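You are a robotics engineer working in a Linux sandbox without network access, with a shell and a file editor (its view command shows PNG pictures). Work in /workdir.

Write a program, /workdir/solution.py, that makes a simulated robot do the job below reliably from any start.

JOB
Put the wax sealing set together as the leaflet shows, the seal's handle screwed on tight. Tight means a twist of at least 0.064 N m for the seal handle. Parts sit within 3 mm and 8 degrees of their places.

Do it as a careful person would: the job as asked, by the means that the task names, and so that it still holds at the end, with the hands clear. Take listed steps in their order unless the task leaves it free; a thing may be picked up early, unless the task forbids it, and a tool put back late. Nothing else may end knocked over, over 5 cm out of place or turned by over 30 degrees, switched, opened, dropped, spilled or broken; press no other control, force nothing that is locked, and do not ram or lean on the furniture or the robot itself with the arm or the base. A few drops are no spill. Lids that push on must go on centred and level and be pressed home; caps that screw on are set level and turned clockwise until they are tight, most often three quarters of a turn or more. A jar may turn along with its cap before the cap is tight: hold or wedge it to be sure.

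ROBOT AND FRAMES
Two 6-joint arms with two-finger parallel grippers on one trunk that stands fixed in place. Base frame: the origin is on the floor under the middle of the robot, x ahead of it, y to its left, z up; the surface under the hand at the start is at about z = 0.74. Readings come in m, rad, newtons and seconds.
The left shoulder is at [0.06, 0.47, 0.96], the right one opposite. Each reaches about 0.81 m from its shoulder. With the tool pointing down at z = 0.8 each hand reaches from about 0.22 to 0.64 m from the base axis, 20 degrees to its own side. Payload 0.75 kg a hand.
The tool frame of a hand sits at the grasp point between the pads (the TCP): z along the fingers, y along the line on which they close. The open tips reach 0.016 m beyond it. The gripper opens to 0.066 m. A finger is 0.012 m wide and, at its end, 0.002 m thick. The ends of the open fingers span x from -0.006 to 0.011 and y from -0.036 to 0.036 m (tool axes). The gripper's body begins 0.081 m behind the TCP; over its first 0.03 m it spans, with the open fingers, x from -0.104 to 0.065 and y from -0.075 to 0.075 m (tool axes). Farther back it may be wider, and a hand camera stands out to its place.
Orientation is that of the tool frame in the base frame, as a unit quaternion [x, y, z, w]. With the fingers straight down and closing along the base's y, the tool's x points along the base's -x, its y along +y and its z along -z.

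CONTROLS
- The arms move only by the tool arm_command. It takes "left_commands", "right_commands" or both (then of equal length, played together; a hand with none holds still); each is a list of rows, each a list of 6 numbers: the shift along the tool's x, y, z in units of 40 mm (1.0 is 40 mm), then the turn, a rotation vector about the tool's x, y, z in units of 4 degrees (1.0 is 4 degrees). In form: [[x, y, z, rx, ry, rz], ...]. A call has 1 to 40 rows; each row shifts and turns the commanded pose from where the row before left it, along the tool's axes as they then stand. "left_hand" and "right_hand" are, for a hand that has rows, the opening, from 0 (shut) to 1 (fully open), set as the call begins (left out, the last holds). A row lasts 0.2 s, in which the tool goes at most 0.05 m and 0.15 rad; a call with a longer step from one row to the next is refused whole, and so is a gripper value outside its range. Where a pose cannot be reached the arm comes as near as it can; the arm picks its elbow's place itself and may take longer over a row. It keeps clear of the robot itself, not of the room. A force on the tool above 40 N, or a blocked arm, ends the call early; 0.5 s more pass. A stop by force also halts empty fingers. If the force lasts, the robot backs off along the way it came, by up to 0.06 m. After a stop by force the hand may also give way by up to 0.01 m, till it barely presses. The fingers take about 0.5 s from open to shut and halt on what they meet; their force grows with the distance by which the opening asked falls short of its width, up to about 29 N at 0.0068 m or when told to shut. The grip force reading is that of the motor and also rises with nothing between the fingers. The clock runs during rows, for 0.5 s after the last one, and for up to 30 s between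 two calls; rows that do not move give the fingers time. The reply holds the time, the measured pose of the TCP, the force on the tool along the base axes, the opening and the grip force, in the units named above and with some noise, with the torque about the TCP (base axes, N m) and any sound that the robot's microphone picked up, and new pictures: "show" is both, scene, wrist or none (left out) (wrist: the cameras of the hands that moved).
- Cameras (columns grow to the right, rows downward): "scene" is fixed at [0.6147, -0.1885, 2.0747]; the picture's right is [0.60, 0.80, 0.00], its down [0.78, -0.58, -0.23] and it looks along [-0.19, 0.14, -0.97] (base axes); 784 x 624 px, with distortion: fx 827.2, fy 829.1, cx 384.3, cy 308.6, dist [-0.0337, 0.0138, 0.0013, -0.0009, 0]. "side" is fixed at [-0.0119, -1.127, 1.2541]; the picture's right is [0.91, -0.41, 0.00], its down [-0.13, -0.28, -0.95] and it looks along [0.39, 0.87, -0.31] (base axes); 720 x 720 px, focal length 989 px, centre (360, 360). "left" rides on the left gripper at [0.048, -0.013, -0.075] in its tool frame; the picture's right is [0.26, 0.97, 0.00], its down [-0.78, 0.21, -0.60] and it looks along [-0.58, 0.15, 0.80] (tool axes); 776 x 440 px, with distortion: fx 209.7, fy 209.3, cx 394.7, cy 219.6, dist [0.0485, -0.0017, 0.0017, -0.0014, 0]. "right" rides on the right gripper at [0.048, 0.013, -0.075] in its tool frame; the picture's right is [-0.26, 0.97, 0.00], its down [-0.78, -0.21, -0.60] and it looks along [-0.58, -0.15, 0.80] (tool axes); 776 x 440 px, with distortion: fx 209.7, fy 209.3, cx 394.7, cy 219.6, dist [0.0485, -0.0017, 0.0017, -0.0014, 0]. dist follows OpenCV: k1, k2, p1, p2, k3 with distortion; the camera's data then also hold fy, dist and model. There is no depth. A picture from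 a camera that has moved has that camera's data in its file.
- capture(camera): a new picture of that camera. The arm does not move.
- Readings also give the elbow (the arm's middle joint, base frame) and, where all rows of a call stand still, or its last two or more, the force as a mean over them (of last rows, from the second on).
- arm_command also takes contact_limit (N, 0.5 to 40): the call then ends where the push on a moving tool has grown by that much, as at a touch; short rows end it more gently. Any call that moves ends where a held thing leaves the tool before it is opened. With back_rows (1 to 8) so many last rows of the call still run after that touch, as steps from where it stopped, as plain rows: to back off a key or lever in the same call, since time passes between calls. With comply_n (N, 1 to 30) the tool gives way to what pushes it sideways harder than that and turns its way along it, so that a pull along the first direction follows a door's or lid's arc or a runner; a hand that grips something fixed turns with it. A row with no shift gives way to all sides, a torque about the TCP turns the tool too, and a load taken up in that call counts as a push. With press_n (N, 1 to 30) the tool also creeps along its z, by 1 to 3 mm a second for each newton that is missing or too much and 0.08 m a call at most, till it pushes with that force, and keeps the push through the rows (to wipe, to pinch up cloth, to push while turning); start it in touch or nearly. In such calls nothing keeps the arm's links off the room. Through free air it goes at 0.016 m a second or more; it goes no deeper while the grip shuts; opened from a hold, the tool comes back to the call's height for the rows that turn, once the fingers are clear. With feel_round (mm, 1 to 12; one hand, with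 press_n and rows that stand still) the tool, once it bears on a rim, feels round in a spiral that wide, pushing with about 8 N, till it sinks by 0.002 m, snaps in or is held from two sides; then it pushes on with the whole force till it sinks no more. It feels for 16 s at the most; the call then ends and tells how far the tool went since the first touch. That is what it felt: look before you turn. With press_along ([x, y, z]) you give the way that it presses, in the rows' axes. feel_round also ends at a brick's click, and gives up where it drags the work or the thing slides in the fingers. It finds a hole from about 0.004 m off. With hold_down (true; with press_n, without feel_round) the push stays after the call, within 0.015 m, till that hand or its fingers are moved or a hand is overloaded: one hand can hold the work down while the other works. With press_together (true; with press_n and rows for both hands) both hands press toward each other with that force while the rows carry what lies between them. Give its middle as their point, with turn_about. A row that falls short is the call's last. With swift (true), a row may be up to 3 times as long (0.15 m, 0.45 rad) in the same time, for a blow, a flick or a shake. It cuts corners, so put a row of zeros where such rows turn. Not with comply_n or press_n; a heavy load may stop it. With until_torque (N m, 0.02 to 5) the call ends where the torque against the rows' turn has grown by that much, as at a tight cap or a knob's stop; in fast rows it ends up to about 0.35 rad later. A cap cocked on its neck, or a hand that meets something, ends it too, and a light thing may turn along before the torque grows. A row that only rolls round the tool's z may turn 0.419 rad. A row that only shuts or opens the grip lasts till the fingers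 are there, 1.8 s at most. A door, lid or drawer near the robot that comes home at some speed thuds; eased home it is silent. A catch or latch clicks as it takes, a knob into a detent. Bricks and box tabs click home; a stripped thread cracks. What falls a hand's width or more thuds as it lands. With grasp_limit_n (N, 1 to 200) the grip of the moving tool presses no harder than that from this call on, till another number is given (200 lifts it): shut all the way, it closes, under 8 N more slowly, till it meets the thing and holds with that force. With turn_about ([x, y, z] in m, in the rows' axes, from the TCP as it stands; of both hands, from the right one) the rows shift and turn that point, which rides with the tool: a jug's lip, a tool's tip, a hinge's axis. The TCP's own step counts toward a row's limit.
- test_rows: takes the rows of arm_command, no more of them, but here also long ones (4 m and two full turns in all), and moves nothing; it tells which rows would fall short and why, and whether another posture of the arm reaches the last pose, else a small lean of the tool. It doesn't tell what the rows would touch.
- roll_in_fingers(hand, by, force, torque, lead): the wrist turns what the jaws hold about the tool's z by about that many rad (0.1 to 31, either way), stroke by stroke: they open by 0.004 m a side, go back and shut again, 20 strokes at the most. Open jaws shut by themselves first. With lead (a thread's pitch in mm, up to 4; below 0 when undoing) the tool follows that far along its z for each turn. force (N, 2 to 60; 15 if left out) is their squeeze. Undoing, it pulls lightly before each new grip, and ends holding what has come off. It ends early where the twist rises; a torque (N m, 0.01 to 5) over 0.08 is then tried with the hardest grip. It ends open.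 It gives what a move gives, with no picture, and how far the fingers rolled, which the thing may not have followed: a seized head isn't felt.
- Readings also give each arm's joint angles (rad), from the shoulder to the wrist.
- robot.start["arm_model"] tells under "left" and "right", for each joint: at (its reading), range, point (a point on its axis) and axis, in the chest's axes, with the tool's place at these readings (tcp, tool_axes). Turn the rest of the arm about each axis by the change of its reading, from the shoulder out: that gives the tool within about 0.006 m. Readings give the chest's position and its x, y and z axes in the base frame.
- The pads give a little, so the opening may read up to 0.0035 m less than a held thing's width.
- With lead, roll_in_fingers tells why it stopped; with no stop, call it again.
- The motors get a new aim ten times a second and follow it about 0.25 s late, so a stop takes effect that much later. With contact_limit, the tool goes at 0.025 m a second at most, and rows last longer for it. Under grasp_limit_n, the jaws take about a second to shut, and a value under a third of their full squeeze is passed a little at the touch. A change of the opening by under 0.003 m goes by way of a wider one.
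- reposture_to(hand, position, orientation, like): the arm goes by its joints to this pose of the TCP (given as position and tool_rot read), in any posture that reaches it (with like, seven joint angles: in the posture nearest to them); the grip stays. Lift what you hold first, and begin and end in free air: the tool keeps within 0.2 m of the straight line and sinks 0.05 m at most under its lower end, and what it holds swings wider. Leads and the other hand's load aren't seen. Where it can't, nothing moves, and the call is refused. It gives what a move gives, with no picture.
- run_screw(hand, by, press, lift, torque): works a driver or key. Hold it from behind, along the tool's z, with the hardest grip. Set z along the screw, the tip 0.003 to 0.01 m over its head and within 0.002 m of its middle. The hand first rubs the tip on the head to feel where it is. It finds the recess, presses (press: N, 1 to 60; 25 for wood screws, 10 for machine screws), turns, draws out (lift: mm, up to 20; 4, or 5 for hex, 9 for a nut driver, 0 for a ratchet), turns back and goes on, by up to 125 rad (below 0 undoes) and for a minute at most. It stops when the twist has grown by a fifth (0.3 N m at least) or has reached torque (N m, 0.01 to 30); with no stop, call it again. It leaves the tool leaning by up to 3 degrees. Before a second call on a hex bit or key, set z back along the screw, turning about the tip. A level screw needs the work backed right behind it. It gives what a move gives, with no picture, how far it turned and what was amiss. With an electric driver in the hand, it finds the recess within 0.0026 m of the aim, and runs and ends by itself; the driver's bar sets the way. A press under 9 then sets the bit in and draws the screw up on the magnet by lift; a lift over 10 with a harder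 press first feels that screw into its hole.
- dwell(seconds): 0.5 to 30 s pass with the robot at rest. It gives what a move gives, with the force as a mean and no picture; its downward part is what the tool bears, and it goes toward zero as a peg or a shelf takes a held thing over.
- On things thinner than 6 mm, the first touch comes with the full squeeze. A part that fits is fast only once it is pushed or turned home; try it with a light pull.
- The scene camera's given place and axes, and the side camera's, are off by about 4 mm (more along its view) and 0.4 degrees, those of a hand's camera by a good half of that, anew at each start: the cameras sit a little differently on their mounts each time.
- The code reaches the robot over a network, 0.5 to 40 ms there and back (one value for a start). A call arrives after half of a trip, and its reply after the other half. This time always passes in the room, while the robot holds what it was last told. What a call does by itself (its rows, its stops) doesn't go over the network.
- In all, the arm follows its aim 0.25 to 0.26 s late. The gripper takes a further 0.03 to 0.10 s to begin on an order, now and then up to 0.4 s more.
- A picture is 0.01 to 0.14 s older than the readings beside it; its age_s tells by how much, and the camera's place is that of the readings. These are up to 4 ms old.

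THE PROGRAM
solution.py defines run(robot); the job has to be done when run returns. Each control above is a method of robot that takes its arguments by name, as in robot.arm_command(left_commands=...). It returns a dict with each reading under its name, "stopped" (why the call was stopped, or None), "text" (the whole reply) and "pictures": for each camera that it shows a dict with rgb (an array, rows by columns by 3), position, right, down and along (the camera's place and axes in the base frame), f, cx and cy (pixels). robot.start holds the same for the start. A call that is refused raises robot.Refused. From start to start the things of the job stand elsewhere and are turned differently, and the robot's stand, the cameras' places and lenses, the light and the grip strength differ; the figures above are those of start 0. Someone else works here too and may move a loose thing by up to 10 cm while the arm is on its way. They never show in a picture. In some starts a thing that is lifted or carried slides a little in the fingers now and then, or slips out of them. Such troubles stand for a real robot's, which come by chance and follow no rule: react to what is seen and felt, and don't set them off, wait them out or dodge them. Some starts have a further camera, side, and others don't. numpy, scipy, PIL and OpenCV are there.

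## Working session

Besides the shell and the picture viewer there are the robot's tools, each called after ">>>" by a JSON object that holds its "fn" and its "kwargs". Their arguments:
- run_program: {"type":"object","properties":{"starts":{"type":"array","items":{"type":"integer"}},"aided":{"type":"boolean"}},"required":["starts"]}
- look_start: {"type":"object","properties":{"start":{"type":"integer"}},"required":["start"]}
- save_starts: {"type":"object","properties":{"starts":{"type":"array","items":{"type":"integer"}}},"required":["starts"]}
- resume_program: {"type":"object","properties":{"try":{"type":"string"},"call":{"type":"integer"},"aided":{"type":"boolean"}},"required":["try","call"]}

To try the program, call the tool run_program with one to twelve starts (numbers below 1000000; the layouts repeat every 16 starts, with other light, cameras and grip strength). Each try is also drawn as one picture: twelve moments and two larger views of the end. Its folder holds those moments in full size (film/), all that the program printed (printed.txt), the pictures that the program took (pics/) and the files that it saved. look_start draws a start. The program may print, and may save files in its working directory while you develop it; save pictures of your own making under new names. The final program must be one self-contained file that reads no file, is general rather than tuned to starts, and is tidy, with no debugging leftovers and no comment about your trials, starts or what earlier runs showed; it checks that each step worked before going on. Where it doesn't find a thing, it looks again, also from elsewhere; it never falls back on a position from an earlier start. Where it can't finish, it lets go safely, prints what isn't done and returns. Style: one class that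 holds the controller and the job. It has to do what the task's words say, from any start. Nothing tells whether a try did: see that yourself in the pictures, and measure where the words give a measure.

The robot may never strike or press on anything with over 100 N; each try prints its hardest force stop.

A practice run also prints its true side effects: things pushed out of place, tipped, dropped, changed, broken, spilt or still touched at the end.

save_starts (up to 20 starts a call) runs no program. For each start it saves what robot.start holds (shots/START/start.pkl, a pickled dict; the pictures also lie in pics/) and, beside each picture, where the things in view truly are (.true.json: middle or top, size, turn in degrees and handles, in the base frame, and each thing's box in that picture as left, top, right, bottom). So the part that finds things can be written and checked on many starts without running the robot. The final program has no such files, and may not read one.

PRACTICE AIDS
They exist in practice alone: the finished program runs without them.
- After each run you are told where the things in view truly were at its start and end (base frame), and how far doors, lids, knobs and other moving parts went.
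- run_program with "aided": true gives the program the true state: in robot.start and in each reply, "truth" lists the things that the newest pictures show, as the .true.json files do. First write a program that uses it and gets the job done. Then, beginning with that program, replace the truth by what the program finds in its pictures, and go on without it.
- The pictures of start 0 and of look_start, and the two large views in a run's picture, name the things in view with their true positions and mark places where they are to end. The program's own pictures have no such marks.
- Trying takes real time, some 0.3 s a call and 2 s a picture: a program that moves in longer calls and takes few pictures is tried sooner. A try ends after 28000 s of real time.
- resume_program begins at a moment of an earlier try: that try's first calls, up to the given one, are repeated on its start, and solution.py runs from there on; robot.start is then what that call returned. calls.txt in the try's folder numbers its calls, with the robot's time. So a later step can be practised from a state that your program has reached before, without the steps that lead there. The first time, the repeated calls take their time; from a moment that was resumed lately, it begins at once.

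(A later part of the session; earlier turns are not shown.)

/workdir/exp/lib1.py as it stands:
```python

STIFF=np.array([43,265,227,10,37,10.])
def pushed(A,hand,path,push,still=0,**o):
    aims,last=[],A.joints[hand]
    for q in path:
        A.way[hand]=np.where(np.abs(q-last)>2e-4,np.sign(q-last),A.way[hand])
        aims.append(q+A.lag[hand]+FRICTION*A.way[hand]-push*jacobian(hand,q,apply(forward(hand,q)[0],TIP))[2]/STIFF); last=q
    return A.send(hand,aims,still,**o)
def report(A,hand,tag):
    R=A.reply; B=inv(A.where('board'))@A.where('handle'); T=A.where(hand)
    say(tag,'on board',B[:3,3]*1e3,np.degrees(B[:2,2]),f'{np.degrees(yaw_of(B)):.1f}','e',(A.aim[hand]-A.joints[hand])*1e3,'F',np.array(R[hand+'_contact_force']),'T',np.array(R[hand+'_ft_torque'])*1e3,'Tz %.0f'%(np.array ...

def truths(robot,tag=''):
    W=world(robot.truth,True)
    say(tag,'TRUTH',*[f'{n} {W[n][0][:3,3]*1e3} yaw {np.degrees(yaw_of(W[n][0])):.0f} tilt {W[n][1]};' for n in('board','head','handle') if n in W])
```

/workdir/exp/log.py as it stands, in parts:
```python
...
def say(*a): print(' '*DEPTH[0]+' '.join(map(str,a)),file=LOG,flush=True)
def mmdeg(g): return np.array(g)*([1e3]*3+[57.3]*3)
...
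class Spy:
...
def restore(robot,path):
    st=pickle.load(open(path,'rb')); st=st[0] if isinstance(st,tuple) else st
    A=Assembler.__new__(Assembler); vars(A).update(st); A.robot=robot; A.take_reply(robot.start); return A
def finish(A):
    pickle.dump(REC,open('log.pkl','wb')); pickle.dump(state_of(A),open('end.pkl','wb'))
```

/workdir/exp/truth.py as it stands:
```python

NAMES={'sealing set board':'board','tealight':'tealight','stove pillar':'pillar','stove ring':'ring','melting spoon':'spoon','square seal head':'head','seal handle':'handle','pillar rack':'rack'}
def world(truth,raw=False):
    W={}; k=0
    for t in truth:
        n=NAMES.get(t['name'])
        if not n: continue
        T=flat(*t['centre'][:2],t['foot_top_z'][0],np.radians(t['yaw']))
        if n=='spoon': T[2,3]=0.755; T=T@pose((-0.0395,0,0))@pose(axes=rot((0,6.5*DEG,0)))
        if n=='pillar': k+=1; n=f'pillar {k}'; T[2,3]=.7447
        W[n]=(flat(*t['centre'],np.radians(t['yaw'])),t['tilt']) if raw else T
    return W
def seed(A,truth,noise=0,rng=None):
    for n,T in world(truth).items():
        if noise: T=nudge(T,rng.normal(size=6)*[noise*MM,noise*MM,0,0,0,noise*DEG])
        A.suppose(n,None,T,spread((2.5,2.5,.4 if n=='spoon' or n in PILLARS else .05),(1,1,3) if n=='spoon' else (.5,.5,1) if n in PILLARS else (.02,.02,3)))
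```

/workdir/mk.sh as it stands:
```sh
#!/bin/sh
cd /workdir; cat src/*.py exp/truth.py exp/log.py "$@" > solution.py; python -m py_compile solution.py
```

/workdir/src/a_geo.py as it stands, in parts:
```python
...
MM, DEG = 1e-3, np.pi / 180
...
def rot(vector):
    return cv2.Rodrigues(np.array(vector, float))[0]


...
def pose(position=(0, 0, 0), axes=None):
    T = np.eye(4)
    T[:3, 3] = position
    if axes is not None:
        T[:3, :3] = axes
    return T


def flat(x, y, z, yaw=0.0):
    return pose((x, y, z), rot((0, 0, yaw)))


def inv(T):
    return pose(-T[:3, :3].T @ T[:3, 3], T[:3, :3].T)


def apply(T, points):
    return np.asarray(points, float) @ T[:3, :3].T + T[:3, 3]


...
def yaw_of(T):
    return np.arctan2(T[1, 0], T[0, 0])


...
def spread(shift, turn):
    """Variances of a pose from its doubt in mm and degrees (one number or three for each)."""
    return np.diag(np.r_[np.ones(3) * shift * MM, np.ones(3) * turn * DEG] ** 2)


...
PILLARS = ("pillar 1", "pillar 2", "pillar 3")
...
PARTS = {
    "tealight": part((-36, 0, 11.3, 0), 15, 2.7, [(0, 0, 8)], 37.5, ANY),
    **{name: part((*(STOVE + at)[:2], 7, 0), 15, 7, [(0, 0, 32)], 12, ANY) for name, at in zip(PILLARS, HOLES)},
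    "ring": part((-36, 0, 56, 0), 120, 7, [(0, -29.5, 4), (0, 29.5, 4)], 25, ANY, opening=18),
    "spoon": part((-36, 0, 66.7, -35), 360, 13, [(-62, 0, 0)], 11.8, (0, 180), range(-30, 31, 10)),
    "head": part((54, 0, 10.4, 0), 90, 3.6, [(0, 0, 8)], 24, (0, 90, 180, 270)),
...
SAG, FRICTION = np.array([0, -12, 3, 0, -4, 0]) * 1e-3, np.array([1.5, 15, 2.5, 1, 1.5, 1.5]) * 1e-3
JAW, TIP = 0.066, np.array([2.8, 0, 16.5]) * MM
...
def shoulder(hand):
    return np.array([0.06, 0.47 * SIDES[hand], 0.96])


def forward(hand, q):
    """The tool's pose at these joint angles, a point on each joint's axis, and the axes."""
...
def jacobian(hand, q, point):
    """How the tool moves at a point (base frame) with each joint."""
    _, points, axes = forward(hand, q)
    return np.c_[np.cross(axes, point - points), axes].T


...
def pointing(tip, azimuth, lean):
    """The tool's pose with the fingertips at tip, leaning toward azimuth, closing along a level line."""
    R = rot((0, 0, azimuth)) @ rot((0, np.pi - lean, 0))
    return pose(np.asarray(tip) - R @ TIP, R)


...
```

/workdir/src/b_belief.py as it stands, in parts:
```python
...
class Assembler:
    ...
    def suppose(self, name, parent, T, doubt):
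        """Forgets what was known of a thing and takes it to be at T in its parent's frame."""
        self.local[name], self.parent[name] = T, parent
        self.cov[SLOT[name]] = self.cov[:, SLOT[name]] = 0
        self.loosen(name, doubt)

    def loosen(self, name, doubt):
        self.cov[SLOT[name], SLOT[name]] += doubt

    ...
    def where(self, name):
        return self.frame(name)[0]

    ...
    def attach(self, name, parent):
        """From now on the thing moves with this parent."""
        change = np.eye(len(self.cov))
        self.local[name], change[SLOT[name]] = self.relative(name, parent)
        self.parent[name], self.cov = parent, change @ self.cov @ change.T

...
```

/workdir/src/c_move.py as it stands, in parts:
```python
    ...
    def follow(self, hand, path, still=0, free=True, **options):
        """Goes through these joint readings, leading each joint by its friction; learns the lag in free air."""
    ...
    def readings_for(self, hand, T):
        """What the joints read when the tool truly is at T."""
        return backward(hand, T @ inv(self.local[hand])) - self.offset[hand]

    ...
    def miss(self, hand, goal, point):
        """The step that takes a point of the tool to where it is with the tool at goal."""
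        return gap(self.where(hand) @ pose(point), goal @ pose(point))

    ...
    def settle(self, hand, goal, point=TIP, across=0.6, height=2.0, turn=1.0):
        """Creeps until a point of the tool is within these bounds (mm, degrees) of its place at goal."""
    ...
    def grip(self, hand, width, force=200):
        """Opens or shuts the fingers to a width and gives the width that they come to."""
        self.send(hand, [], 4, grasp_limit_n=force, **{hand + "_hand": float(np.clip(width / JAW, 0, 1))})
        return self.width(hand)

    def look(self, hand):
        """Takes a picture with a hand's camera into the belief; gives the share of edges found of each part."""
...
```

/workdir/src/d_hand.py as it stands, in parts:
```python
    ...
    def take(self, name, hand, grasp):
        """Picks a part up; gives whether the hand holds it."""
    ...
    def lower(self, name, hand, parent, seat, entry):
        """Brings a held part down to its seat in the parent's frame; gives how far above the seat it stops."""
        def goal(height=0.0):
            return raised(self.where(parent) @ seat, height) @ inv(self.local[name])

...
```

```bash
cd /workdir && sed -n '/<lower/,$p' runs/014_start1/log.txt | grep -v '^ *c \[' | grep -v 'held handle\|settle\|grip' | cut -c1-210 | head -50
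```

```text
<lower -0.001338
P13 #45 ha/233:0.72 bo/200:0.88 ra/99:0.86 he/47:0.77
P14 #49 ha/231:0.72 bo/198:0.88 ra/87:0.87 he/45:0.71
 TRUTH board [516. -25. 747.] yaw -90 tilt 0; head [516. -79. 761.] yaw -90 tilt 0; handle [516. -79. 801.] yaw 69 tilt 0;
q [ 714.3 1142.2  456.2  -21.2 1516.8    3.8] miss [-0.6 -0.1  1.3 -0.1  0.3 -0. ]
s0 -0.9 on board [54.3 -0.2 21.2] [1.3 0.3] 91.3 e [ -1.7  12.4 -35.4   2.7  11.8  -0.3] F [-5.5 -5.2 -1.2] T [  30. -140.   50.] Tz -48 w 0.0193 9.4
s0 0.2 on board [52.9  3.6 25. ] [ 2.1 -1.3] 27.2 e [ -1.5   6.6 -11.6   1.7  -1.9   5.8] F [-13.  -11.5  -1.7] T [ 190. -150.    0.] Tz 6 w 0.0193 9.6
s0 1.4 on board [55.1  4.4 22.8] [ 1.1 -2.3] -37.2 e [ -1.9   7.3 -20.3   1.    5.2   6.5] F [6.6 6.3 0.7] T [-140.  230.   20.] Tz -25 w 0.0193 9.8
s0 2.5 on board [56.7  3.3 26.4] [-0.3 -2. ] -101.8 e [ -1.9  -0.6   7.7   0.6 -15.    4.2] F [-15.2 -13.1  -0.7] T [ 230. -140.   40.] Tz -33 w 0.0193 8.9
open on board [56.7  3.3 26.4] [-0.3 -2. ] -101.8 e [ -1.2   3.5 -26.3  -1.8   5.1   6. ] F [-3.3 -2.4 -1.1] T [120. -60. -10.] Tz 13 w 0.0404 0.1
 TRUTH board [516. -25. 747.] yaw -90 tilt 0; head [515. -82. 765.] yaw 27 tilt 0; handle [515. -82. 805.] yaw -179 tilt 0;
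TEXT right hand out of reach, approached as far as the arm can: row 5 (row 5: joint 6 at its end (1 is at the shoulder); short by 0.002 m and 0.122 rad)
TEXT right hand out of reach, approached as far as the arm can: row 1 (row 1: joint 6 at its end (1 is at the shoulder); short by 0.001 m and 0.122 rad)
s1 -0.9 on board [58.4  3.1 21.3] [-0.5 -1.9] -102.1 e [    0.4     2.7   -16.2     0.      2.8 -3936.8] F [5.4 4.8 0.4] T [-210.  120.   30.] Tz -36 w 0.0197 8.5
TEXT right hand out of reach, approached as far as the arm can: row 1 (row 1: joint 6 at its end (1 is at the shoulder); short by 0.001 m and 0.122 rad)
s1 0.2 on board [58.6  3.6 21.2] [-0.4 -1.8] -102.2 e [    2.      1.9   -14.8    -1.9     3.  -2812. ] F [-7.7 -6.3  0.2] T [ -20. -140.   20.] Tz -20 w 0.0197 8.8
TEXT right hand out of reach, approached as far as the arm can: row 1 (row 1: joint 6 at its end (1 is at the shoulder); short by 0.001 m and 0.122 rad)
s1 1.4 on board [59.   4.1 21.3] [-0.4 -1.9] -102.2 e [    3.1     0.4   -11.6    -1.9     1.2 -1685.9] F [-11.5  -9.2   0.5] T [  60. -200.  -20.] Tz 22 w 0.0197 8.1
TEXT right hand out of reach, approached as far as the arm can: row 1 (row 1: joint 6 at its end (1 is at the shoulder); short by 0.001 m and 0.122 rad)
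s1 2.5 on board [58.2  6.  27.5] [-0.1 -1.9] -102.4 e [   5.4  -14.9   39.7   -5.1  -31.6 -562.3] F [-13.6 -11.9  -1.4] T [ 120. -240.   30.] Tz -27 w 0.0197 9.0
open on board [58.2  6.  27.5] [-0.1 -1.9] -102.4 e [   5.9  -18.    44.    -6.3  -36.6 -561.8] F [-7.2 -6.1  0.3] T [  90. -170.  -20.] Tz 22 w 0.0397 0.0
 TRUTH board [516. -25. 747.] yaw -90 tilt 0; head [516. -84. 765.] yaw 27 tilt 0; handle [516. -84. 805.] yaw 180 tilt 0;
TEXT right hand out of reach, approached as far as the arm can: row 1 (row 1: joint 6 at its end (1 is at the shoulder); short by 0.001 m and 0.14 rad)
TEXT right hand out of reach, approached as far as the arm can: row 1 (row 1: joint 6 at its end (1 is at the shoulder); short by 0.001 m and 0.122 rad)
s2 -0.9 on board [59.3  5.8 22.4] [-0.  -1.6] -102.5 e [   12.5    -9.1    13.2   -16.    -11.6 -3932.8] F [8.4 7.7 0.9] T [-100.  190.  -10.] Tz 10 w 0.0198 9.9
TEXT right hand out of reach, approached as far as the arm can: row 1 (row 1: joint 6 at its end (1 is at the shoulder); short by 0.001 m and 0.122 rad)
s2 0.2 on board [58.7  6.5 26.8] [ 0.1 -1.5] -102.5 e [   13.2   -19.3    48.2   -17.9   -35.8 -2808.8] F [-10.3  -8.6   0.1] T [ 100. -170.   20.] Tz -20 w 0.0198 9.5
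TEXT right hand out of reach, approached as far as the arm can: row 1 (row 1: joint 6 at its end (1 is at the shoulder); short by 0.001 m and 0.122 rad)
s2 1.4 on board [59.9  6.5 25.9] [ 0.2 -1.4] -102.6 e [   15.8   -13.8    34.2   -20.4   -28.6 -1683. ] F [5.3 5.2 0.9] T [-220.  140.  -10.] Tz 9 w 0.0198 9.6
TEXT right hand out of reach, approached as far as the arm can: row 1 (row 1: joint 6 at its end (1 is at the shoulder); short by 0.0 m and 0.122 rad)
s2 2.5 on board [60.6  7.4 25.6] [ 0.2 -1.4] -102.8 e [  17.7  -17.6   40.9  -20.4  -31.5 -558.8] F [-10.8  -8.7  -0.3] T [  10. -200.    0.] Tz -2 w 0.0198 9.0
open on board [60.6  7.4 25.6] [ 0.2 -1.4] -102.8 e [  17.9  -16.    33.7  -23.5  -29.1 -558.5] F [-9.3 -6.9  0. ] T [  90. -260.    0.] Tz -2 w 0.0401 0.1
 TRUTH board [516. -25. 747.] yaw -90 tilt 0; head [516. -86. 765.] yaw 28 tilt 8; handle [518. -80. 805.] yaw -179 tilt 8;
TEXT right hand out of reach, approached as far as the arm can: row 1 (row 1: joint 6 at its end (1 is at the shoulder); short by 0.001 m and 0.14 rad)
TEXT right hand out of reach, approached as far as the arm can: row 1 (row 1: joint 6 at its end (1 is at the shoulder); short by 0.001 m and 0.122 rad)
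s3 -0.9 on board [60.8  8.  27.5] [ 0.5 -1.3] -103.0 e [   23.    -13.3    34.1   -27.5   -24.8 -3934.6] F [-4.4 -3.3 -0.2] T [-30. -30.  50.] Tz -51 w 0.0196 8.9
TEXT right hand out of reach, approached as far as the arm can: row 1 (row 1: joint 6 at its end (1 is at the shoulder); short by 0.001 m and 0.122 rad)
s3 0.2 on board [61.8  8.1 26.4] [ 0.3 -1.2] -103.2 e [   23.9   -14.7    33.7   -26.2   -25.4 -2810.6] F [5.9 5.3 1.4] T [-170.  210.   50.] Tz -48 w 0.0196 9.0
TEXT right hand out of reach, approached as far as the arm can: row 1 (row 1: joint 6 at its end (1 is at the shoulder); short by 0.001 m and 0.122 rad)
s3 1.4 on board [62.7  8.7 26.1] [ 0.3 -1.2] -103.3 e [   25.7   -13.2    29.7   -26.2   -22.9 -1686.4] F [-3.8 -2.1  0.3] T [-80. -20.  30.] Tz -31 w 0.0196 8.9
TEXT right hand out of reach, approached as far as the arm can: row 1 (row 1: joint 6 at its end (1 is at the shoulder); short by 0.001 m and 0.122 rad)
s3 2.5 on board [64.   8.1 23.3] [ 0.2 -0.9] -103.4 e [  27.5  -16.2   26.1  -28.   -22.  -561.4] F [-0.7  0.2 -0.3] T [-130.    0.  -10.] Tz 9 w 0.0196 8.8
open on board [64.   8.1 23.3] [ 0.2 -0.9] -103.4 e [  29.4  -11.4   14.   -31.2  -11.7 -563.8] F [9.4 7.6 0.8] T [-210.  170.  -30.] Tz 32 w 0.0395 0.0
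 TRUTH board [516. -25. 747.] yaw -90 tilt 0; head [518. -90. 765.] yaw 28 tilt 0; handle [518. -90. 805.] yaw -179 tilt 0;
TEXT right hand out of reach, approached as far as the arm can: row 1 (row 1: joint 6 at its end (1 is at the shoulder); short by 0.001 m and 0.14 rad)
TEXT right hand out of reach, approached as far as the arm can: row 1 (row 1: joint 6 at its end (1 is at the shoulder); short by 0.001 m and 0.122 rad)
s4 -0.9 on board [63.7  9.7 27.1] [ 0.8 -0.9] -103.4 e [   34.    -10.4    11.3   -38.2   -12.1 -3933.8] F [5.9 5.6 0.2] T [-180.  100.   20.] Tz -18 w 0.0192 7.8
TEXT right hand out of reach, approached as far as the arm can: row 1 (row 1: joint 6 at its end (1 is at the shoulder); short by 0.001 m and 0.122 rad)
s4 0.2 on board [65.1  9.1 24.3] [ 0.6 -0.6] -103.5 e [   35.2   -15.4    12.1   -38.1   -14.2 -2809.5] F [8.3 6.2 1.2] T [-200.   90.   40.] Tz -37 w 0.0192 8.8
TEXT right hand out of reach, approached as far as the arm can: row 1 (row 1: joint 6 at its end (1 is at the shoulder); short by 0.001 m and 0.122 rad)
```

```bash
cd /workdir && cat > exp/e10.py <<'EOF'

def run(robot):
    robot=Spy(robot); A=restore(robot,'/workdir/runs/011_start1/p088.pkl')
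    try:
        for n in ('ring','spoon',*PILLARS,'tealight'): del A.local[n]
        A.look('right')
        name='handle'; k=PARTS[name]; hand='right'; P=np.array([0,0,.008])
        mk=lambda lean: pointing((0,0,.049),0,lean*DEG)@pose(TIP-P)
        grasp=mk(25)
        az=lambda p: np.arctan2(*(p-shoulder(hand))[1::-1])
        p=A.where(name)[:3,3]; g=pose(axes=rot((0,0,az(p)-yaw_of(A.where(name)))))@grasp
        A.take(name,hand,g)
        a0=az(A.where('head')[:3,3]); D=62*DEG
        held=inv(A.local[name]); gaz=np.arctan2(-held[1,0],-held[0,0])
        seat=flat(.054,0,.028,a0+D-yaw_of(A.where('board'))-gaz)
        A.lower(name,hand,'board',seat,.003); A.lag[hand]=SAG.copy()
        for stroke in range(24):
            H=A.where(name); back=inv(A.local[name])
            for i in range(2):
                path=[A.readings_for(hand,H@flat(0,0,0,-(i+j/10)*D)@back) for j in range(1,11)]
                pushed(A,hand,path,7,3); report(A,hand,f's{stroke}.{i}')
            if stroke%3==2: robot.capture(camera=hand); truths(robot,'held')
            A.attach(name,'board'); A.grip(hand,.040); A.suppose(name,'board',flat(.054,0,np.clip(A.local[name][2,3],.0224,.028)),spread((.5,.5,1.5),1))
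            H=A.where(name); goal=lambda a: flat(*H[:3,3],a)@grasp
            A.follow(hand,[A.readings_for(hand,goal(a0+a)) for a in np.linspace(-D,D,14)],1)
            A.loosen('board',spread((.5,.5,0),(0,0,.5))); A.look(hand); truths(robot); report(A,hand,'open'); H=A.where(name); A.settle(hand,goal(a0+D),P,across=1,height=3,turn=2)
            A.attach(name,hand); A.grip(hand,0,8)
        A.attach(name,'board'); A.grip(hand,.040)
    finally: finish(A)
EOF
./mk.sh exp/lib1.py exp/e10.py && echo ok
```

```text
ok
```

>>> {"fn": "resume_program", "kwargs": {"try": "011_start1", "call": 297, "aided": true}}

```text
start 1: the program ran to its end; ended at 861 s after 234 calls; force stops 0; side effects: none; picture: runs/015_start1/film.png
truly, at the start (base frame, m): sealing set board middle [0.516, -0.025, 0.747], turned -90.0 degrees; tealight middle [0.474, 0.135, 0.747], turned -58.0 degrees; stove pillar middle [0.384, 0.191, 0.773], turned -81.0 degrees; stove pillar middle [0.391, 0.146, 0.773], turned -81.0 degrees; stove pillar middle [0.398, 0.1, 0.773], turned -81.0 degrees; stove ring middle [0.525, -0.198, 0.745], turned -72.0 degrees; melting spoon middle [0.358, -0.158, 0.748], turned -80.0 degrees; square seal head middle [0.429, -0.224, 0.75], turned 173.0 degrees; seal handle middle [0.33, -0.021, 0.773], turned 37.0 degrees; pillar rack middle [0.394, 0.123, 0.746], turned -81.0 degrees; daisy washi roll middle [0.379, -0.454, 0.747], turned -90.0 degrees; maple washi roll middle [0.306, -0.454, 0.755], turned -90.0 degrees; letter-m type block middle [0.426, 0.33, 0.752], turned -87.0 degrees; starry washi roll middle [0.452, -0.454, 0.747], turned -90.0 degrees; sealing set leaflet middle [0.695, -0.025, 0.873], turned -90.0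 degrees; letter-u type block middle [0.511, 0.335, 0.752], turned -94.0 degrees
truly, at the end (base frame, m): sealing set board middle [0.516, -0.025, 0.747], turned -90.0 degrees; tealight middle [0.517, 0.011, 0.759], turned -60.0 degrees; stove pillar middle [0.547, 0.011, 0.775], turned -33.0 degrees; stove pillar middle [0.5, 0.037, 0.775], turned -89.0 degrees; stove pillar middle [0.472, -0.006, 0.761], turned -133.0 degrees; stove ring middle [0.515, 0.005, 0.789], turned -69.0 degrees; melting spoon middle [0.477, -0.056, 0.757], turned -157.0 degrees; square seal head middle [0.516, -0.079, 0.761], turned -91.0 degrees; seal handle middle [0.516, -0.079, 0.797], turned 92.0 degrees; sealing set leaflet middle [0.695, -0.025, 0.873], turned -90.0 degrees; pillar rack middle [0.393, 0.124, 0.746], turned -82.0 degrees; letter-w type block middle [0.376, 0.483, 0.752], turned -86.0 degrees; locking wedge middle [0.361, 0.55, 0.75], turned -10.0 degrees; letter-t type block middle [0.411, 0.41, 0.752], turned -85.0 degrees; letter-v type block middle [0.431, 0.545, 0.752], turned -95.0 degrees; letter-m type block middle [0.426, 0.33, 0.752], turned -87.0 degrees
```

```bash
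cd /workdir && sed -n '/<lower/,$p' runs/015_start1/log.txt | grep  'TRUTH\|^s[0-9]\|^open\|STOP\|TEXT' | sed 's/TRUTH board \[[^]]*\] //; s/on board //; s/ T \[[^]]*\]//' | awk '/^open/{print "   open",$2,$3,$4;next}{print}' | cut -c1-170
```

```text
s0.0 [56.5 -3.  26.5] [-0.4  0.6] 107.0 e [ 3.3 -2.5  5.  -0.4  1.6  2.5] F [10.9  7.8  4.3] Tz -7 w 0.0219 33.0
s0.1 [52.9 -3.6 26.5] [1.8 1.8] 43.9 e [12.6 33.3 -4.9 15.2  5.1 -0. ] F [ -5.5 -12.3  10.6] Tz 24 w 0.0222 33.4
 yaw -90 tilt 0; head [515. -79. 761.] yaw -90 tilt 0; handle [515. -79. 800.] yaw -38 tilt 0;
   open [53.9 -0.2 26.
s1.0 [58.9 -4.1 20.9] [-1.1  1.5] -62.5 e [ 0.5 -5.  -3.5  2.6  3.4 -2.8] F [9.7 8.3 1.6] Tz 43 w 0.0227 8.2
s1.1 [ 53.1 -12.2  12.3] [0.9 3.7] -125.5 e [  3.3  15.6 -10.4   0.6   3.2   1.6] F [-3.  -5.8  3.8] Tz -16 w 0.0197 6.5
 yaw -90 tilt 0; head [516. -79. 761.] yaw -90 tilt 0; handle [516. -79. 800.] yaw -157 tilt 0;
   open [53.9 -0.1 25.6]
s2.0 [57.3 -2.4 24.6] [-1.5  1.3] -62.0 e [ 3.  -7.3  5.3 -5.  -1.6  5.9] F [10.6  9.   2.6] Tz -4 w 0.0224 8.7
s2.1 [52.8 -8.7 20.8] [0.5 2.7] -125.4 e [  5.   24.2 -10.1   8.3   3.   -2.4] F [ -9.1 -12.4   7.4] Tz -20 w 0.0224 8.8
held yaw -90 tilt 0; head [514. -79. 762.] yaw -90 tilt 7; handle [510. -78. 801.] yaw 83 tilt 7;
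 yaw -90 tilt 0; head [516. -79. 761.] yaw -90 tilt 0; handle [516. -79. 800.] yaw 83 tilt 0;
   open [53.9 0. 25.2]
s3.0 [55.5 -0.7 27.1] [-0.6  0.8] -62.4 e [ 3.2 -8.7 -4.2 -3.8  6.6  2.9] F [8.8 7.  0.8] Tz 42 w 0.0223 8.4
s3.1 [50.  -5.6 26.3] [1.2 2.2] -125.3 e [ 5.5 22.2 -7.1 11.  -0.5  3.2] F [ -8.5 -14.2   6.1] Tz -37 w 0.0224 9.1
 yaw -90 tilt 0; head [516. -79. 761.] yaw -91 tilt 0; handle [516. -79. 799.] yaw -36 tilt 0;
   open [54.1 0.1 25.2]
s4.0 [56.8 -1.  21.9] [-0.7  0.7] -62.3 e [ 3.2 -3.4 -9.  -6.7 15.1  7.4] F [9.9 7.5 1.8] Tz 59 w 0.0225 8.4
s4.1 [51.9 -6.3 19.7] [1.  2.1] -125.3 e [  5.7  28.8 -17.7  11.4  11.7   2. ] F [ -8.2 -11.8   7.1] Tz -41 w 0.0225 8.1
 yaw -90 tilt 0; head [515. -79. 761.] yaw -90 tilt 0; handle [515. -79. 799.] yaw -156 tilt 0;
   open [53.7 -0.3 24.4]
s5.0 [57.3 -2.5 20.5] [-1.4  1.1] -62.0 e [ 2.4 -8.2  2.5 -5.3  3.6  5.1] F [9.8 8.  2.3] Tz -0 w 0.0227 8.9
s5.1 [ 52.5 -14.2   9.5] [0.4 3.4] -125.4 e [  1.8  17.7 -21.7  -0.6  10.7  -4. ] F [-10.2 -11.8   1.2] Tz -3 w 0.0192 5.7
held yaw -90 tilt 0; head [514. -79. 763.] yaw -91 tilt 10; handle [507. -79. 800.] yaw 84 tilt 10;
 yaw -90 tilt 0; head [516. -79. 761.] yaw -90 tilt 0; handle [516. -79. 799.] yaw 85 tilt 0;
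   open [54.1 0.2 24.6]
s6.0 [56.7 -0.8 20.7] [-1.1  1. ] -62.1 e [ 1.9 -7.5  1.7 -6.   3.2  7.1] F [9.6 8.8 1.8] Tz 25 w 0.0226 7.9
STOPPED stopped in row 13 (right hand): the held thing left the tool; the commanded pose is now the measured one
TEXT stopped in row 13 (right hand): the held thing left the tool; the commanded pose is now the measured one
s6.1 [ 53.5 -13.2   5.1] [-0.   3.6] -125.5 e [ -3.   -4.9 -18.7   0.6   7.    1.8] F [-11.6 -12.2   1.4] Tz -3 w 0.0001 0.1
 yaw -90 tilt 0; head [516. -80. 761.] yaw -90 tilt 0; handle [516. -80. 798.] yaw -36 tilt 0;
   open [54. 0.2 24.5]
s7.0 [55.9 -2.8 24.4] [-0.6  0.2] -61.7 e [  3.9 -26.9   1.1  -5.2   3.3   6.2] F [9.2 6.7 1.8] Tz 7 w 0.0225 8.0
s7.1 [ 49.  -10.3  20.8] [1.2 2.3] -124.5 e [ 4.7  0.7 -0.7  3.5 -3.8  7.6] F [ -7.8 -11.2   7.1] Tz 2 w 0.0226 8.8
 yaw -90 tilt 0; head [516. -79. 761.] yaw -91 tilt 0; handle [516. -79. 798.] yaw -156 tilt 0;
   open [53.9 0.1 23.7]
s8.0 [56.5 -2.7 18.4] [-1.7  1.3] -61.9 e [  2.6 -26.6   5.3  -3.5   2.4   8.8] F [10.1  8.   2.2] Tz 55 w 0.0226 8.1
STOPPED stopped in row 9 (right hand): the held thing left the tool; the commanded pose is now the measured one
TEXT stopped in row 9 (right hand): the held thing left the tool; the commanded pose is now the measured one
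s8.1 [ 57.8 -17.6  -7. ] [-1.4  4.6] -108.6 e [ -1.3 -17.9 -15.6   3.1   2.9  -1.9] F [-5.9 -7.  -0.1] Tz -39 w 0.0 0.1
held yaw -90 tilt 0; head [515. -80. 761.] yaw -90 tilt 1; handle [516. -80. 798.] yaw 109 tilt 1;
 yaw -90 tilt 0; head [515. -80. 761.] yaw -90 tilt 0; handle [515. -80. 798.] yaw 109 tilt 0;
   open [54. -0.2 23.5]
s9.0 [56.9 -2.4 19.1] [-1.4  0.9] -61.9 e [  1.9 -29.2   5.9   3.   -1.3   2.3] F [8.3 6.4 0.9] Tz 23 w 0.0226 7.6
STOPPED stopped in row 7 (right hand): the held thing left the tool; the commanded pose is now the measured one
TEXT stopped in row 7 (right hand): the held thing left the tool; the commanded pose is now the measured one
s9.1 [ 56.6 -13.2  -0.2] [-0.9  3.5] -91.7 e [ -2.2 -24.4 -11.4   4.2   5.   -4.3] F [-2.4 -1.4 -1.9] Tz -20 w 0.0 0.1
 yaw -90 tilt 0; head [516. -79. 761.] yaw -91 tilt 0; handle [516. -79. 798.] yaw 35 tilt 0;
   open [53.9 0.3 23.2]
s10.0 [56.3 -2.3 18.4] [-1.6  1. ] -62.1 e [  2.1 -26.7   2.9  -0.4   4.5   0.1] F [9.9 7.9 2.5] Tz 38 w 0.0227 7.9
STOPPED stopped in row 11 (right hand): the held thing left the tool; the commanded pose is now the measured one
TEXT stopped in row 11 (right hand): the held thing left the tool; the commanded pose is now the measured one
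s10.1 [ 54.  -17.8  -5.3] [-0.8  4.7] -115.2 e [ -0.6 -16.2 -11.7  -4.3   4.    3. ] F [ -8.8 -10.2   1.1] Tz -37 w 0.0 0.0
 yaw -90 tilt 0; head [515. -80. 761.] yaw -90 tilt 0; handle [515. -80. 797.] yaw -79 tilt 0;
   open [54. -0.3 23.1]
s11.0 [54.8 -2.7 21.1] [-1.3  0.6] -61.7 e [  0.8 -25.5   4.5  -2.4   6.1   6. ] F [11.1  7.8  2.1] Tz 39 w 0.0228 8.2
STOPPED stopped in row 8 (right hand): the held thing left the tool; the commanded pose is now the measured one
TEXT stopped in row 8 (right hand): the held thing left the tool; the commanded pose is now the measured one
s11.1 [ 60.3 -16.2  -4.1] [-1.8  4.1] -96.9 e [ -0.8 -21.9 -13.5   3.    2.4  -2.5] F [-6.5 -6.8 -0.4] Tz -42 w 0.0 25.8
held yaw -90 tilt 0; head [515. -80. 761.] yaw -90 tilt 0; handle [516. -80. 797.] yaw -153 tilt 0;
 yaw -90 tilt 0; head [515. -79. 761.] yaw -91 tilt 0; handle [515. -79. 797.] yaw -153 tilt 0;
   open [54. -0. 22.8]
s12.0 [56.9 -3.8 20.2] [-1.7  0.7] -62.1 e [  2.6 -26.2   6.7   1.5   2.4   0.9] F [10.   8.7  3.1] Tz 18 w 0.0228 8.9
STOPPED stopped in row 11 (right hand): the held thing left the tool; the commanded pose is now the measured one
TEXT stopped in row 11 (right hand): the held thing left the tool; the commanded pose is now the measured one
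s12.1 [ 56.6 -21.1  -9.8] [-1.1  4.7] -118.2 e [  0.2 -25.2  -7.9   0.8   3.2   0.4] F [ 4.5  5.9 -0.3] Tz -42 w 0.0001 17.5
 yaw -90 tilt 0; head [515. -80. 761.] yaw -90 tilt 0; handle [515. -80. 797.] yaw 104 tilt 0;
   open [54. -0.2 22.6]
STOPPED stopped in row 11 (right hand): the held thing left the tool; the commanded pose is now the measured one
TEXT stopped in row 11 (right hand): the held thing left the tool; the commanded pose is now the measured one
s13.0 [60.9 -8.6  5.8] [-2.1  2.1] -51.6 e [ -2.  -26.9  -2.6   5.   -5.2  -2.1] F [-2.  -1.  -0.2] Tz -52 w 0.0 18.5
s13.1 [ 50.8 -16.9   4.7] [0.4 4. ] -125.0 e [  2.1  -7.8 -12.3  -6.8   2.2   4.4] F [-6.4 -7.7  1.5] Tz -0 w 0.0 18.9
 yaw -90 tilt 0; head [516. -79. 761.] yaw -91 tilt 0; handle [516. -79. 797.] yaw 93 tilt 0;
   open [53.6 0.2 22.8]
STOPPED stopped in row 6 (right hand): the held thing left the tool; the commanded pose is now the measured one
TEXT stopped in row 6 (right hand): the held thing left the tool; the commanded pose is now the measured one
s14.0 [66.3 -1.9  9.5] [-4. -0.] -23.0 e [ -0.7 -26.2  -5.9   3.4  -0.8  -1.5] F [4.  2.9 0.3] Tz 7 w 0.0 25.7
s14.1 [ 51.5 -15.6   4.8] [-0.2  3.4] -125.0 e [  0.9 -10.3  -8.1  -3.   -1.1   0.8] F [-10.9 -13.2   1.9] Tz -55 w 0.0 25.6
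held yaw -90 tilt 0; head [516. -80. 761.] yaw -90 tilt 0; handle [516. -80. 797.] yaw 93 tilt 0;
 yaw -90 tilt 0; head [516. -80. 761.] yaw -90 tilt 0; handle [516. -80. 797.] yaw 93 tilt 0;
   open [54. 0.3 22.6]
STOPPED stopped in row 6 (right hand): the held thing left the tool; the commanded pose is now the measured one
TEXT stopped in row 6 (right hand): the held thing left the tool; the commanded pose is now the measured one
s15.0 [65.6 -2.4  8.4] [-4.   1.1] -22.0 e [  0.7 -21.2 -14.3   2.1   1.5   0.7] F [-1.7 -1.5  0.3] Tz 19 w 0.0 26.5
s15.1 [ 51.9 -16.3   2.2] [-0.2  4.1] -125.5 e [  1.2  -7.2 -19.   -2.    7.4   1.4] F [-10.1 -12.9   1.6] Tz -42 w 0.0 25.7
 yaw -90 tilt 0; head [516. -80. 761.] yaw -90 tilt 0; handle [516. -80. 797.] yaw 93 tilt 0;
   open [54. 0.2 22.7]
STOPPED stopped in row 9 (right hand): the held thing left the tool; the commanded pose is now the measured one
TEXT stopped in row 9 (right hand): the held thing left the tool; the commanded pose is now the measured one
s16.0 [64.1 -6.2  9.3] [-3.5  1.2] -40.4 e [  0.8 -21.7  -9.9   0.4  -1.1   7.2] F [-5.6 -4.5 -1. ] Tz -1 w 0.001 0.1
s16.1 [ 51.7 -13.6   6.5] [-0.   3.1] -125.2 e [  2.7  -7.5 -15.   -3.3   8.8   3.3] F [-10.5 -12.6   1. ] Tz -5 w 0.001 0.0
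 yaw -90 tilt 0; head [516. -79. 761.] yaw -90 tilt 0; handle [516. -79. 797.] yaw 93 tilt 0;
   open [53.9 0.2 22.6]
STOPPED stopped in row 6 (right hand): the held thing left the tool; the commanded pose is now the measured one
TEXT stopped in row 6 (right hand): the held thing left the tool; the commanded pose is now the measured one
s17.0 [64.6 -0.8 10.2] [-3.7  0.1] -21.6 e [  0.  -26.5  -4.6  -0.8  -1.3   4.1] F [ 2.3  0.4 -0.2] Tz 16 w 0.0001 25.5
s17.1 [ 50.9 -15.5   4.8] [0.  3.2] -125.0 e [ -0.   -2.2 -24.   -1.5  12.3  -0.2] F [-11.9 -12.4   1.9] Tz -28 w 0.0001 26.0
held yaw -90 tilt 0; head [516. -79. 761.] yaw -91 tilt 0; handle [516. -79. 797.] yaw 92 tilt 0;
 yaw -90 tilt 0; head [516. -79. 761.] yaw -91 tilt 0; handle [516. -79. 797.] yaw 92 tilt 0;
   open [54. 0.3 22.6]
STOPPED stopped in row 6 (right hand): the held thing left the tool; the commanded pose is now the measured one
TEXT stopped in row 6 (right hand): the held thing left the tool; the commanded pose is now the measured one
s18.0 [66.2 -1.7  9.9] [-3.9 -0.1] -20.2 e [ -0.5 -23.3  -7.8   2.1  -4.3   2.3] F [-3.5 -1.6  0.6] Tz 7 w 0.0073 0.0
s18.1 [ 52.5 -14.7   4.5] [-0.2  3.4] -125.2 e [  3.1  -9.3 -11.3  -4.9   2.6   5.7] F [-10.9 -12.5   1.3] Tz 12 w 0.0 25.7
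 yaw -90 tilt 0; head [516. -79. 761.] yaw -91 tilt 0; handle [516. -79. 797.] yaw 92 tilt 0;
   open [53.7 0.2 22.4]
STOPPED stopped in row 7 (right hand): the held thing left the tool; the commanded pose is now the measured one
TEXT stopped in row 7 (right hand): the held thing left the tool; the commanded pose is now the measured one
s19.0 [62.2 -4.1 11.6] [-3.8  0.1] -29.2 e [  2.6 -23.3  -9.8   2.3  -0.8   0.2] F [ 2.2  0.1 -0.2] Tz -10 w 0.0 18.9
s19.1 [ 49.9 -16.3   4.7] [-0.1  3.1] -124.8 e [  2.   -7.5 -15.7  -3.7   6.4   2.7] F [ -9.3 -12.2   1. ] Tz -3 w 0.0 18.1
 yaw -90 tilt 0; head [516. -79. 761.] yaw -92 tilt 0; handle [516. -79. 797.] yaw 91 tilt 0;
   open [53.8 0.1 22.4]
STOPPED stopped in row 7 (right hand): the held thing left the tool; the commanded pose is now the measured one
TEXT stopped in row 7 (right hand): the held thing left the tool; the commanded pose is now the measured one
s20.0 [64.  -3.  11.5] [-4.1  0.3] -29.1 e [  1.6 -22.3  -7.6  -0.1  -4.3   2.7] F [-2.  -2.5  1.2] Tz 36 w 0.0 26.0
s20.1 [ 51.7 -15.7   4.8] [-0.4  3.2] -125.1 e [  0.9  -6.7 -18.8  -1.3   5.4   3.1] F [ -9.6 -13.3   1.8] Tz 2 w 0.0 25.9
held yaw -90 tilt 0; head [516. -79. 761.] yaw -91 tilt 0; handle [516. -79. 797.] yaw 92 tilt 0;
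 yaw -90 tilt 0; head [516. -79. 761.] yaw -91 tilt 0; handle [516. -79. 797.] yaw 92 tilt 0;
   open [53.9 0.2 22.6]
STOPPED stopped in row 7 (right hand): the held thing left the tool; the commanded pose is now the measured one
TEXT stopped in row 7 (right hand): the held thing left the tool; the commanded pose is now the measured one
s21.0 [65.  -2.4  9.8] [-4. -0.] -26.1 e [ -0.7 -27.6  -2.8   1.3  -3.8  -3.4] F [ 5.2  3.8 -0.6] Tz 52 w 0.0 25.9
s21.1 [ 50.9 -15.5   4.8] [-0.2  3.2] -125.0 e [  0.9  -9.3 -11.   -3.9   3.1   1.5] F [-6.8 -8.6  2.1] Tz -11 w 0.0 26.2
 yaw -90 tilt 0; head [516. -80. 761.] yaw -90 tilt 0; handle [516. -80. 797.] yaw 94 tilt 0;
   open [54. 0.2 22.6]
STOPPED stopped in row 6 (right hand): the held thing left the tool; the commanded pose is now the measured one
TEXT stopped in row 6 (right hand): the held thing left the tool; the commanded pose is now the measured one
s22.0 [65.5 -1.7 11.4] [-3.9  0.1] -19.8 e [ -1.4 -20.4 -11.2   2.2  -0.8   4.2] F [-8.9 -5.7 -0.3] Tz -34 w 0.0002 8.5
s22.1 [ 51.8 -15.5   4.9] [-0.6  3.5] -125.5 e [  0.3  -8.8 -13.   -1.8   0.6   1.3] F [ -7.  -10.3   1.8] Tz -15 w 0.0002 8.2
 yaw -90 tilt 0; head [516. -80. 761.] yaw -91 tilt 0; handle [516. -80. 797.] yaw 92 tilt 0;
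   open [53.9 0.2 22.6]
STOPPED stopped in row 6 (right hand): the held thing left the tool; the commanded pose is now the measured one
TEXT stopped in row 6 (right hand): the held thing left the tool; the commanded pose is now the measured one
s23.0 [64.6 -1.3 12.7] [-4. -0.] -22.3 e [  1.5 -17.  -15.3   2.9   2.5  -2.4] F [-7.8 -7.1 -0.1] Tz 1 w 0.0 25.9
s23.1 [ 51.2 -14.2   5.4] [-0.3  3.5] -125.3 e [  3.1 -10.8  -6.8  -5.   -1.2   9.3] F [-10.6 -13.2   0.6] Tz -40 w 0.0 26.0
held yaw -90 tilt 0; head [516. -80. 761.] yaw -91 tilt 2; handle [516. -81. 797.] yaw 92 tilt 2;
 yaw -90 tilt 0; head [516. -79. 761.] yaw -91 tilt 0; handle [516. -79. 797.] yaw 92 tilt 0;
   open [53.9 0.2 22.6]
```

```bash
cd /workdir && cat > exp/e11.py <<'EOF'

def run(robot):
    robot=Spy(robot); A=restore(robot,'/workdir/runs/011_start1/p088.pkl')
    try:
        for n in ('ring','spoon',*PILLARS,'tealight'): del A.local[n]
        A.look('right')
        name='handle'; k=PARTS[name]; hand='right'; P=np.array([0,0,.008])
        mk=lambda lean: pointing((0,0,.049),0,lean*DEG)@pose(TIP-P)
        grasp=mk(25)
        az=lambda p: np.arctan2(*(p-shoulder(hand))[1::-1])
        p=A.where(name)[:3,3]; g=pose(axes=rot((0,0,az(p)-yaw_of(A.where(name)))))@grasp
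        A.take(name,hand,g)
        a0=az(A.where('head')[:3,3]); D=62*DEG
        held=inv(A.local[name]); gaz=np.arctan2(-held[1,0],-held[0,0])
        seat=flat(.054,0,.028,a0+D-yaw_of(A.where('board'))-gaz)
        A.lower(name,hand,'board',seat,.003); A.lag[hand]=SAG.copy()
        for stroke in range(15):
            H=A.where(name); H=flat(*H[:3,3],yaw_of(H)); back=inv(A.local[name]); n=5
            for i in range(n):
                goals=[H@flat(0,0,0,-(i+j/4)*2*D/n)@back for j in range(1,5)]
                pushed(A,hand,[A.readings_for(hand,G) for G in goals],6,3 if stroke>9 else 0)
                m=A.miss(hand,goals[-1],P); R=A.reply
                say(f's{stroke}.{i} miss',mmdeg(m),'e',(A.aim[hand]-A.joints[hand])*1e3,'Fz',R[hand+'_contact_force'][2],'Tz %.0f'%(np.array(R[hand+'_ft_torque'])@forward(hand,A.joints[hand])[0][:3,2]*1e3),'w',R[hand+'_grip_width'],R[hand+'_grasp_force'])
                m[2]=0; A.lag[hand]+=.6*np.linalg.solve(jacobian(hand,A.joints[hand],apply(A.where(hand),P)),m)
            if stroke%3==2 or stroke>10: robot.capture(camera=hand); truths(robot,'held')
            A.attach(name,'board'); A.grip(hand,.040); A.suppose(name,'board',flat(.054,0,np.clip(A.local[name][2,3],.0224,.028)),spread((.5,.5,1.5),1))
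            H=A.where(name); goal=lambda a: flat(*H[:3,3],a)@grasp
            A.follow(hand,[A.readings_for(hand,goal(a0+a)) for a in np.linspace(-D,D,14)],1)
            A.loosen('board',spread((.5,.5,0),(0,0,.5 if stroke<10 else 5))); A.look(hand); truths(robot); report(A,hand,'open'); H=A.where(name); A.settle(hand,goal(a0+D),P,across=1,height=3,turn=2)
            A.attach(name,hand); A.grip(hand,0)
        A.attach(name,'board'); A.grip(hand,.040)
    finally: finish(A)
EOF
./mk.sh exp/lib1.py exp/e11.py && echo ok
```

```text
ok
```

>>> {"fn": "resume_program", "kwargs": {"try": "011_start1", "call": 297, "aided": true}}

```text
start 1: the program ran to its end; ended at 711 s after 217 calls; force stops 0; side effects: none; picture: runs/016_start1/film.png
truly, at the start (base frame, m): sealing set board middle [0.516, -0.025, 0.747], turned -90.0 degrees; tealight middle [0.474, 0.135, 0.747], turned -58.0 degrees; stove pillar middle [0.384, 0.191, 0.773], turned -81.0 degrees; stove pillar middle [0.391, 0.146, 0.773], turned -81.0 degrees; stove pillar middle [0.398, 0.1, 0.773], turned -81.0 degrees; stove ring middle [0.525, -0.198, 0.745], turned -72.0 degrees; melting spoon middle [0.358, -0.158, 0.748], turned -80.0 degrees; square seal head middle [0.429, -0.224, 0.75], turned 173.0 degrees; seal handle middle [0.33, -0.021, 0.773], turned 37.0 degrees; pillar rack middle [0.394, 0.123, 0.746], turned -81.0 degrees; daisy washi roll middle [0.379, -0.454, 0.747], turned -90.0 degrees; maple washi roll middle [0.306, -0.454, 0.755], turned -90.0 degrees; letter-m type block middle [0.426, 0.33, 0.752], turned -87.0 degrees; starry washi roll middle [0.452, -0.454, 0.747], turned -90.0 degrees; sealing set leaflet middle [0.695, -0.025, 0.873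], turned -90.0 degrees; letter-u type block middle [0.511, 0.335, 0.752], turned -94.0 degrees
truly, at the end (base frame, m): sealing set board middle [0.525, -0.028, 0.747], turned -122.0 degrees; tealight middle [0.544, 0.003, 0.759], turned -90.0 degrees; stove pillar middle [0.571, -0.013, 0.775], turned -65.0 degrees; stove pillar middle [0.418, 0.008, 0.746], turned -9.0 degrees; stove ring middle [0.54, -0.003, 0.789], turned -100.0 degrees; melting spoon middle [0.47, -0.043, 0.757], turned -165.0 degrees; square seal head middle [0.497, -0.074, 0.761], turned -124.0 degrees; seal handle middle [0.497, -0.074, 0.797], turned 48.0 degrees; sealing set leaflet middle [0.702, -0.028, 0.873], turned -90.0 degrees; pillar rack middle [0.393, 0.124, 0.746], turned -82.0 degrees; letter-w type block middle [0.376, 0.483, 0.752], turned -86.0 degrees; locking wedge middle [0.361, 0.55, 0.75], turned -10.0 degrees; letter-t type block middle [0.411, 0.41, 0.752], turned -85.0 degrees; letter-v type block middle [0.431, 0.545, 0.752], turned -95.0 degrees; letter-m type block middle [0.426, 0.33, 0.752], turned -87.0 degrees; type holder middle [0.516, 0.505, 0.753], turned -90.0 degrees
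```

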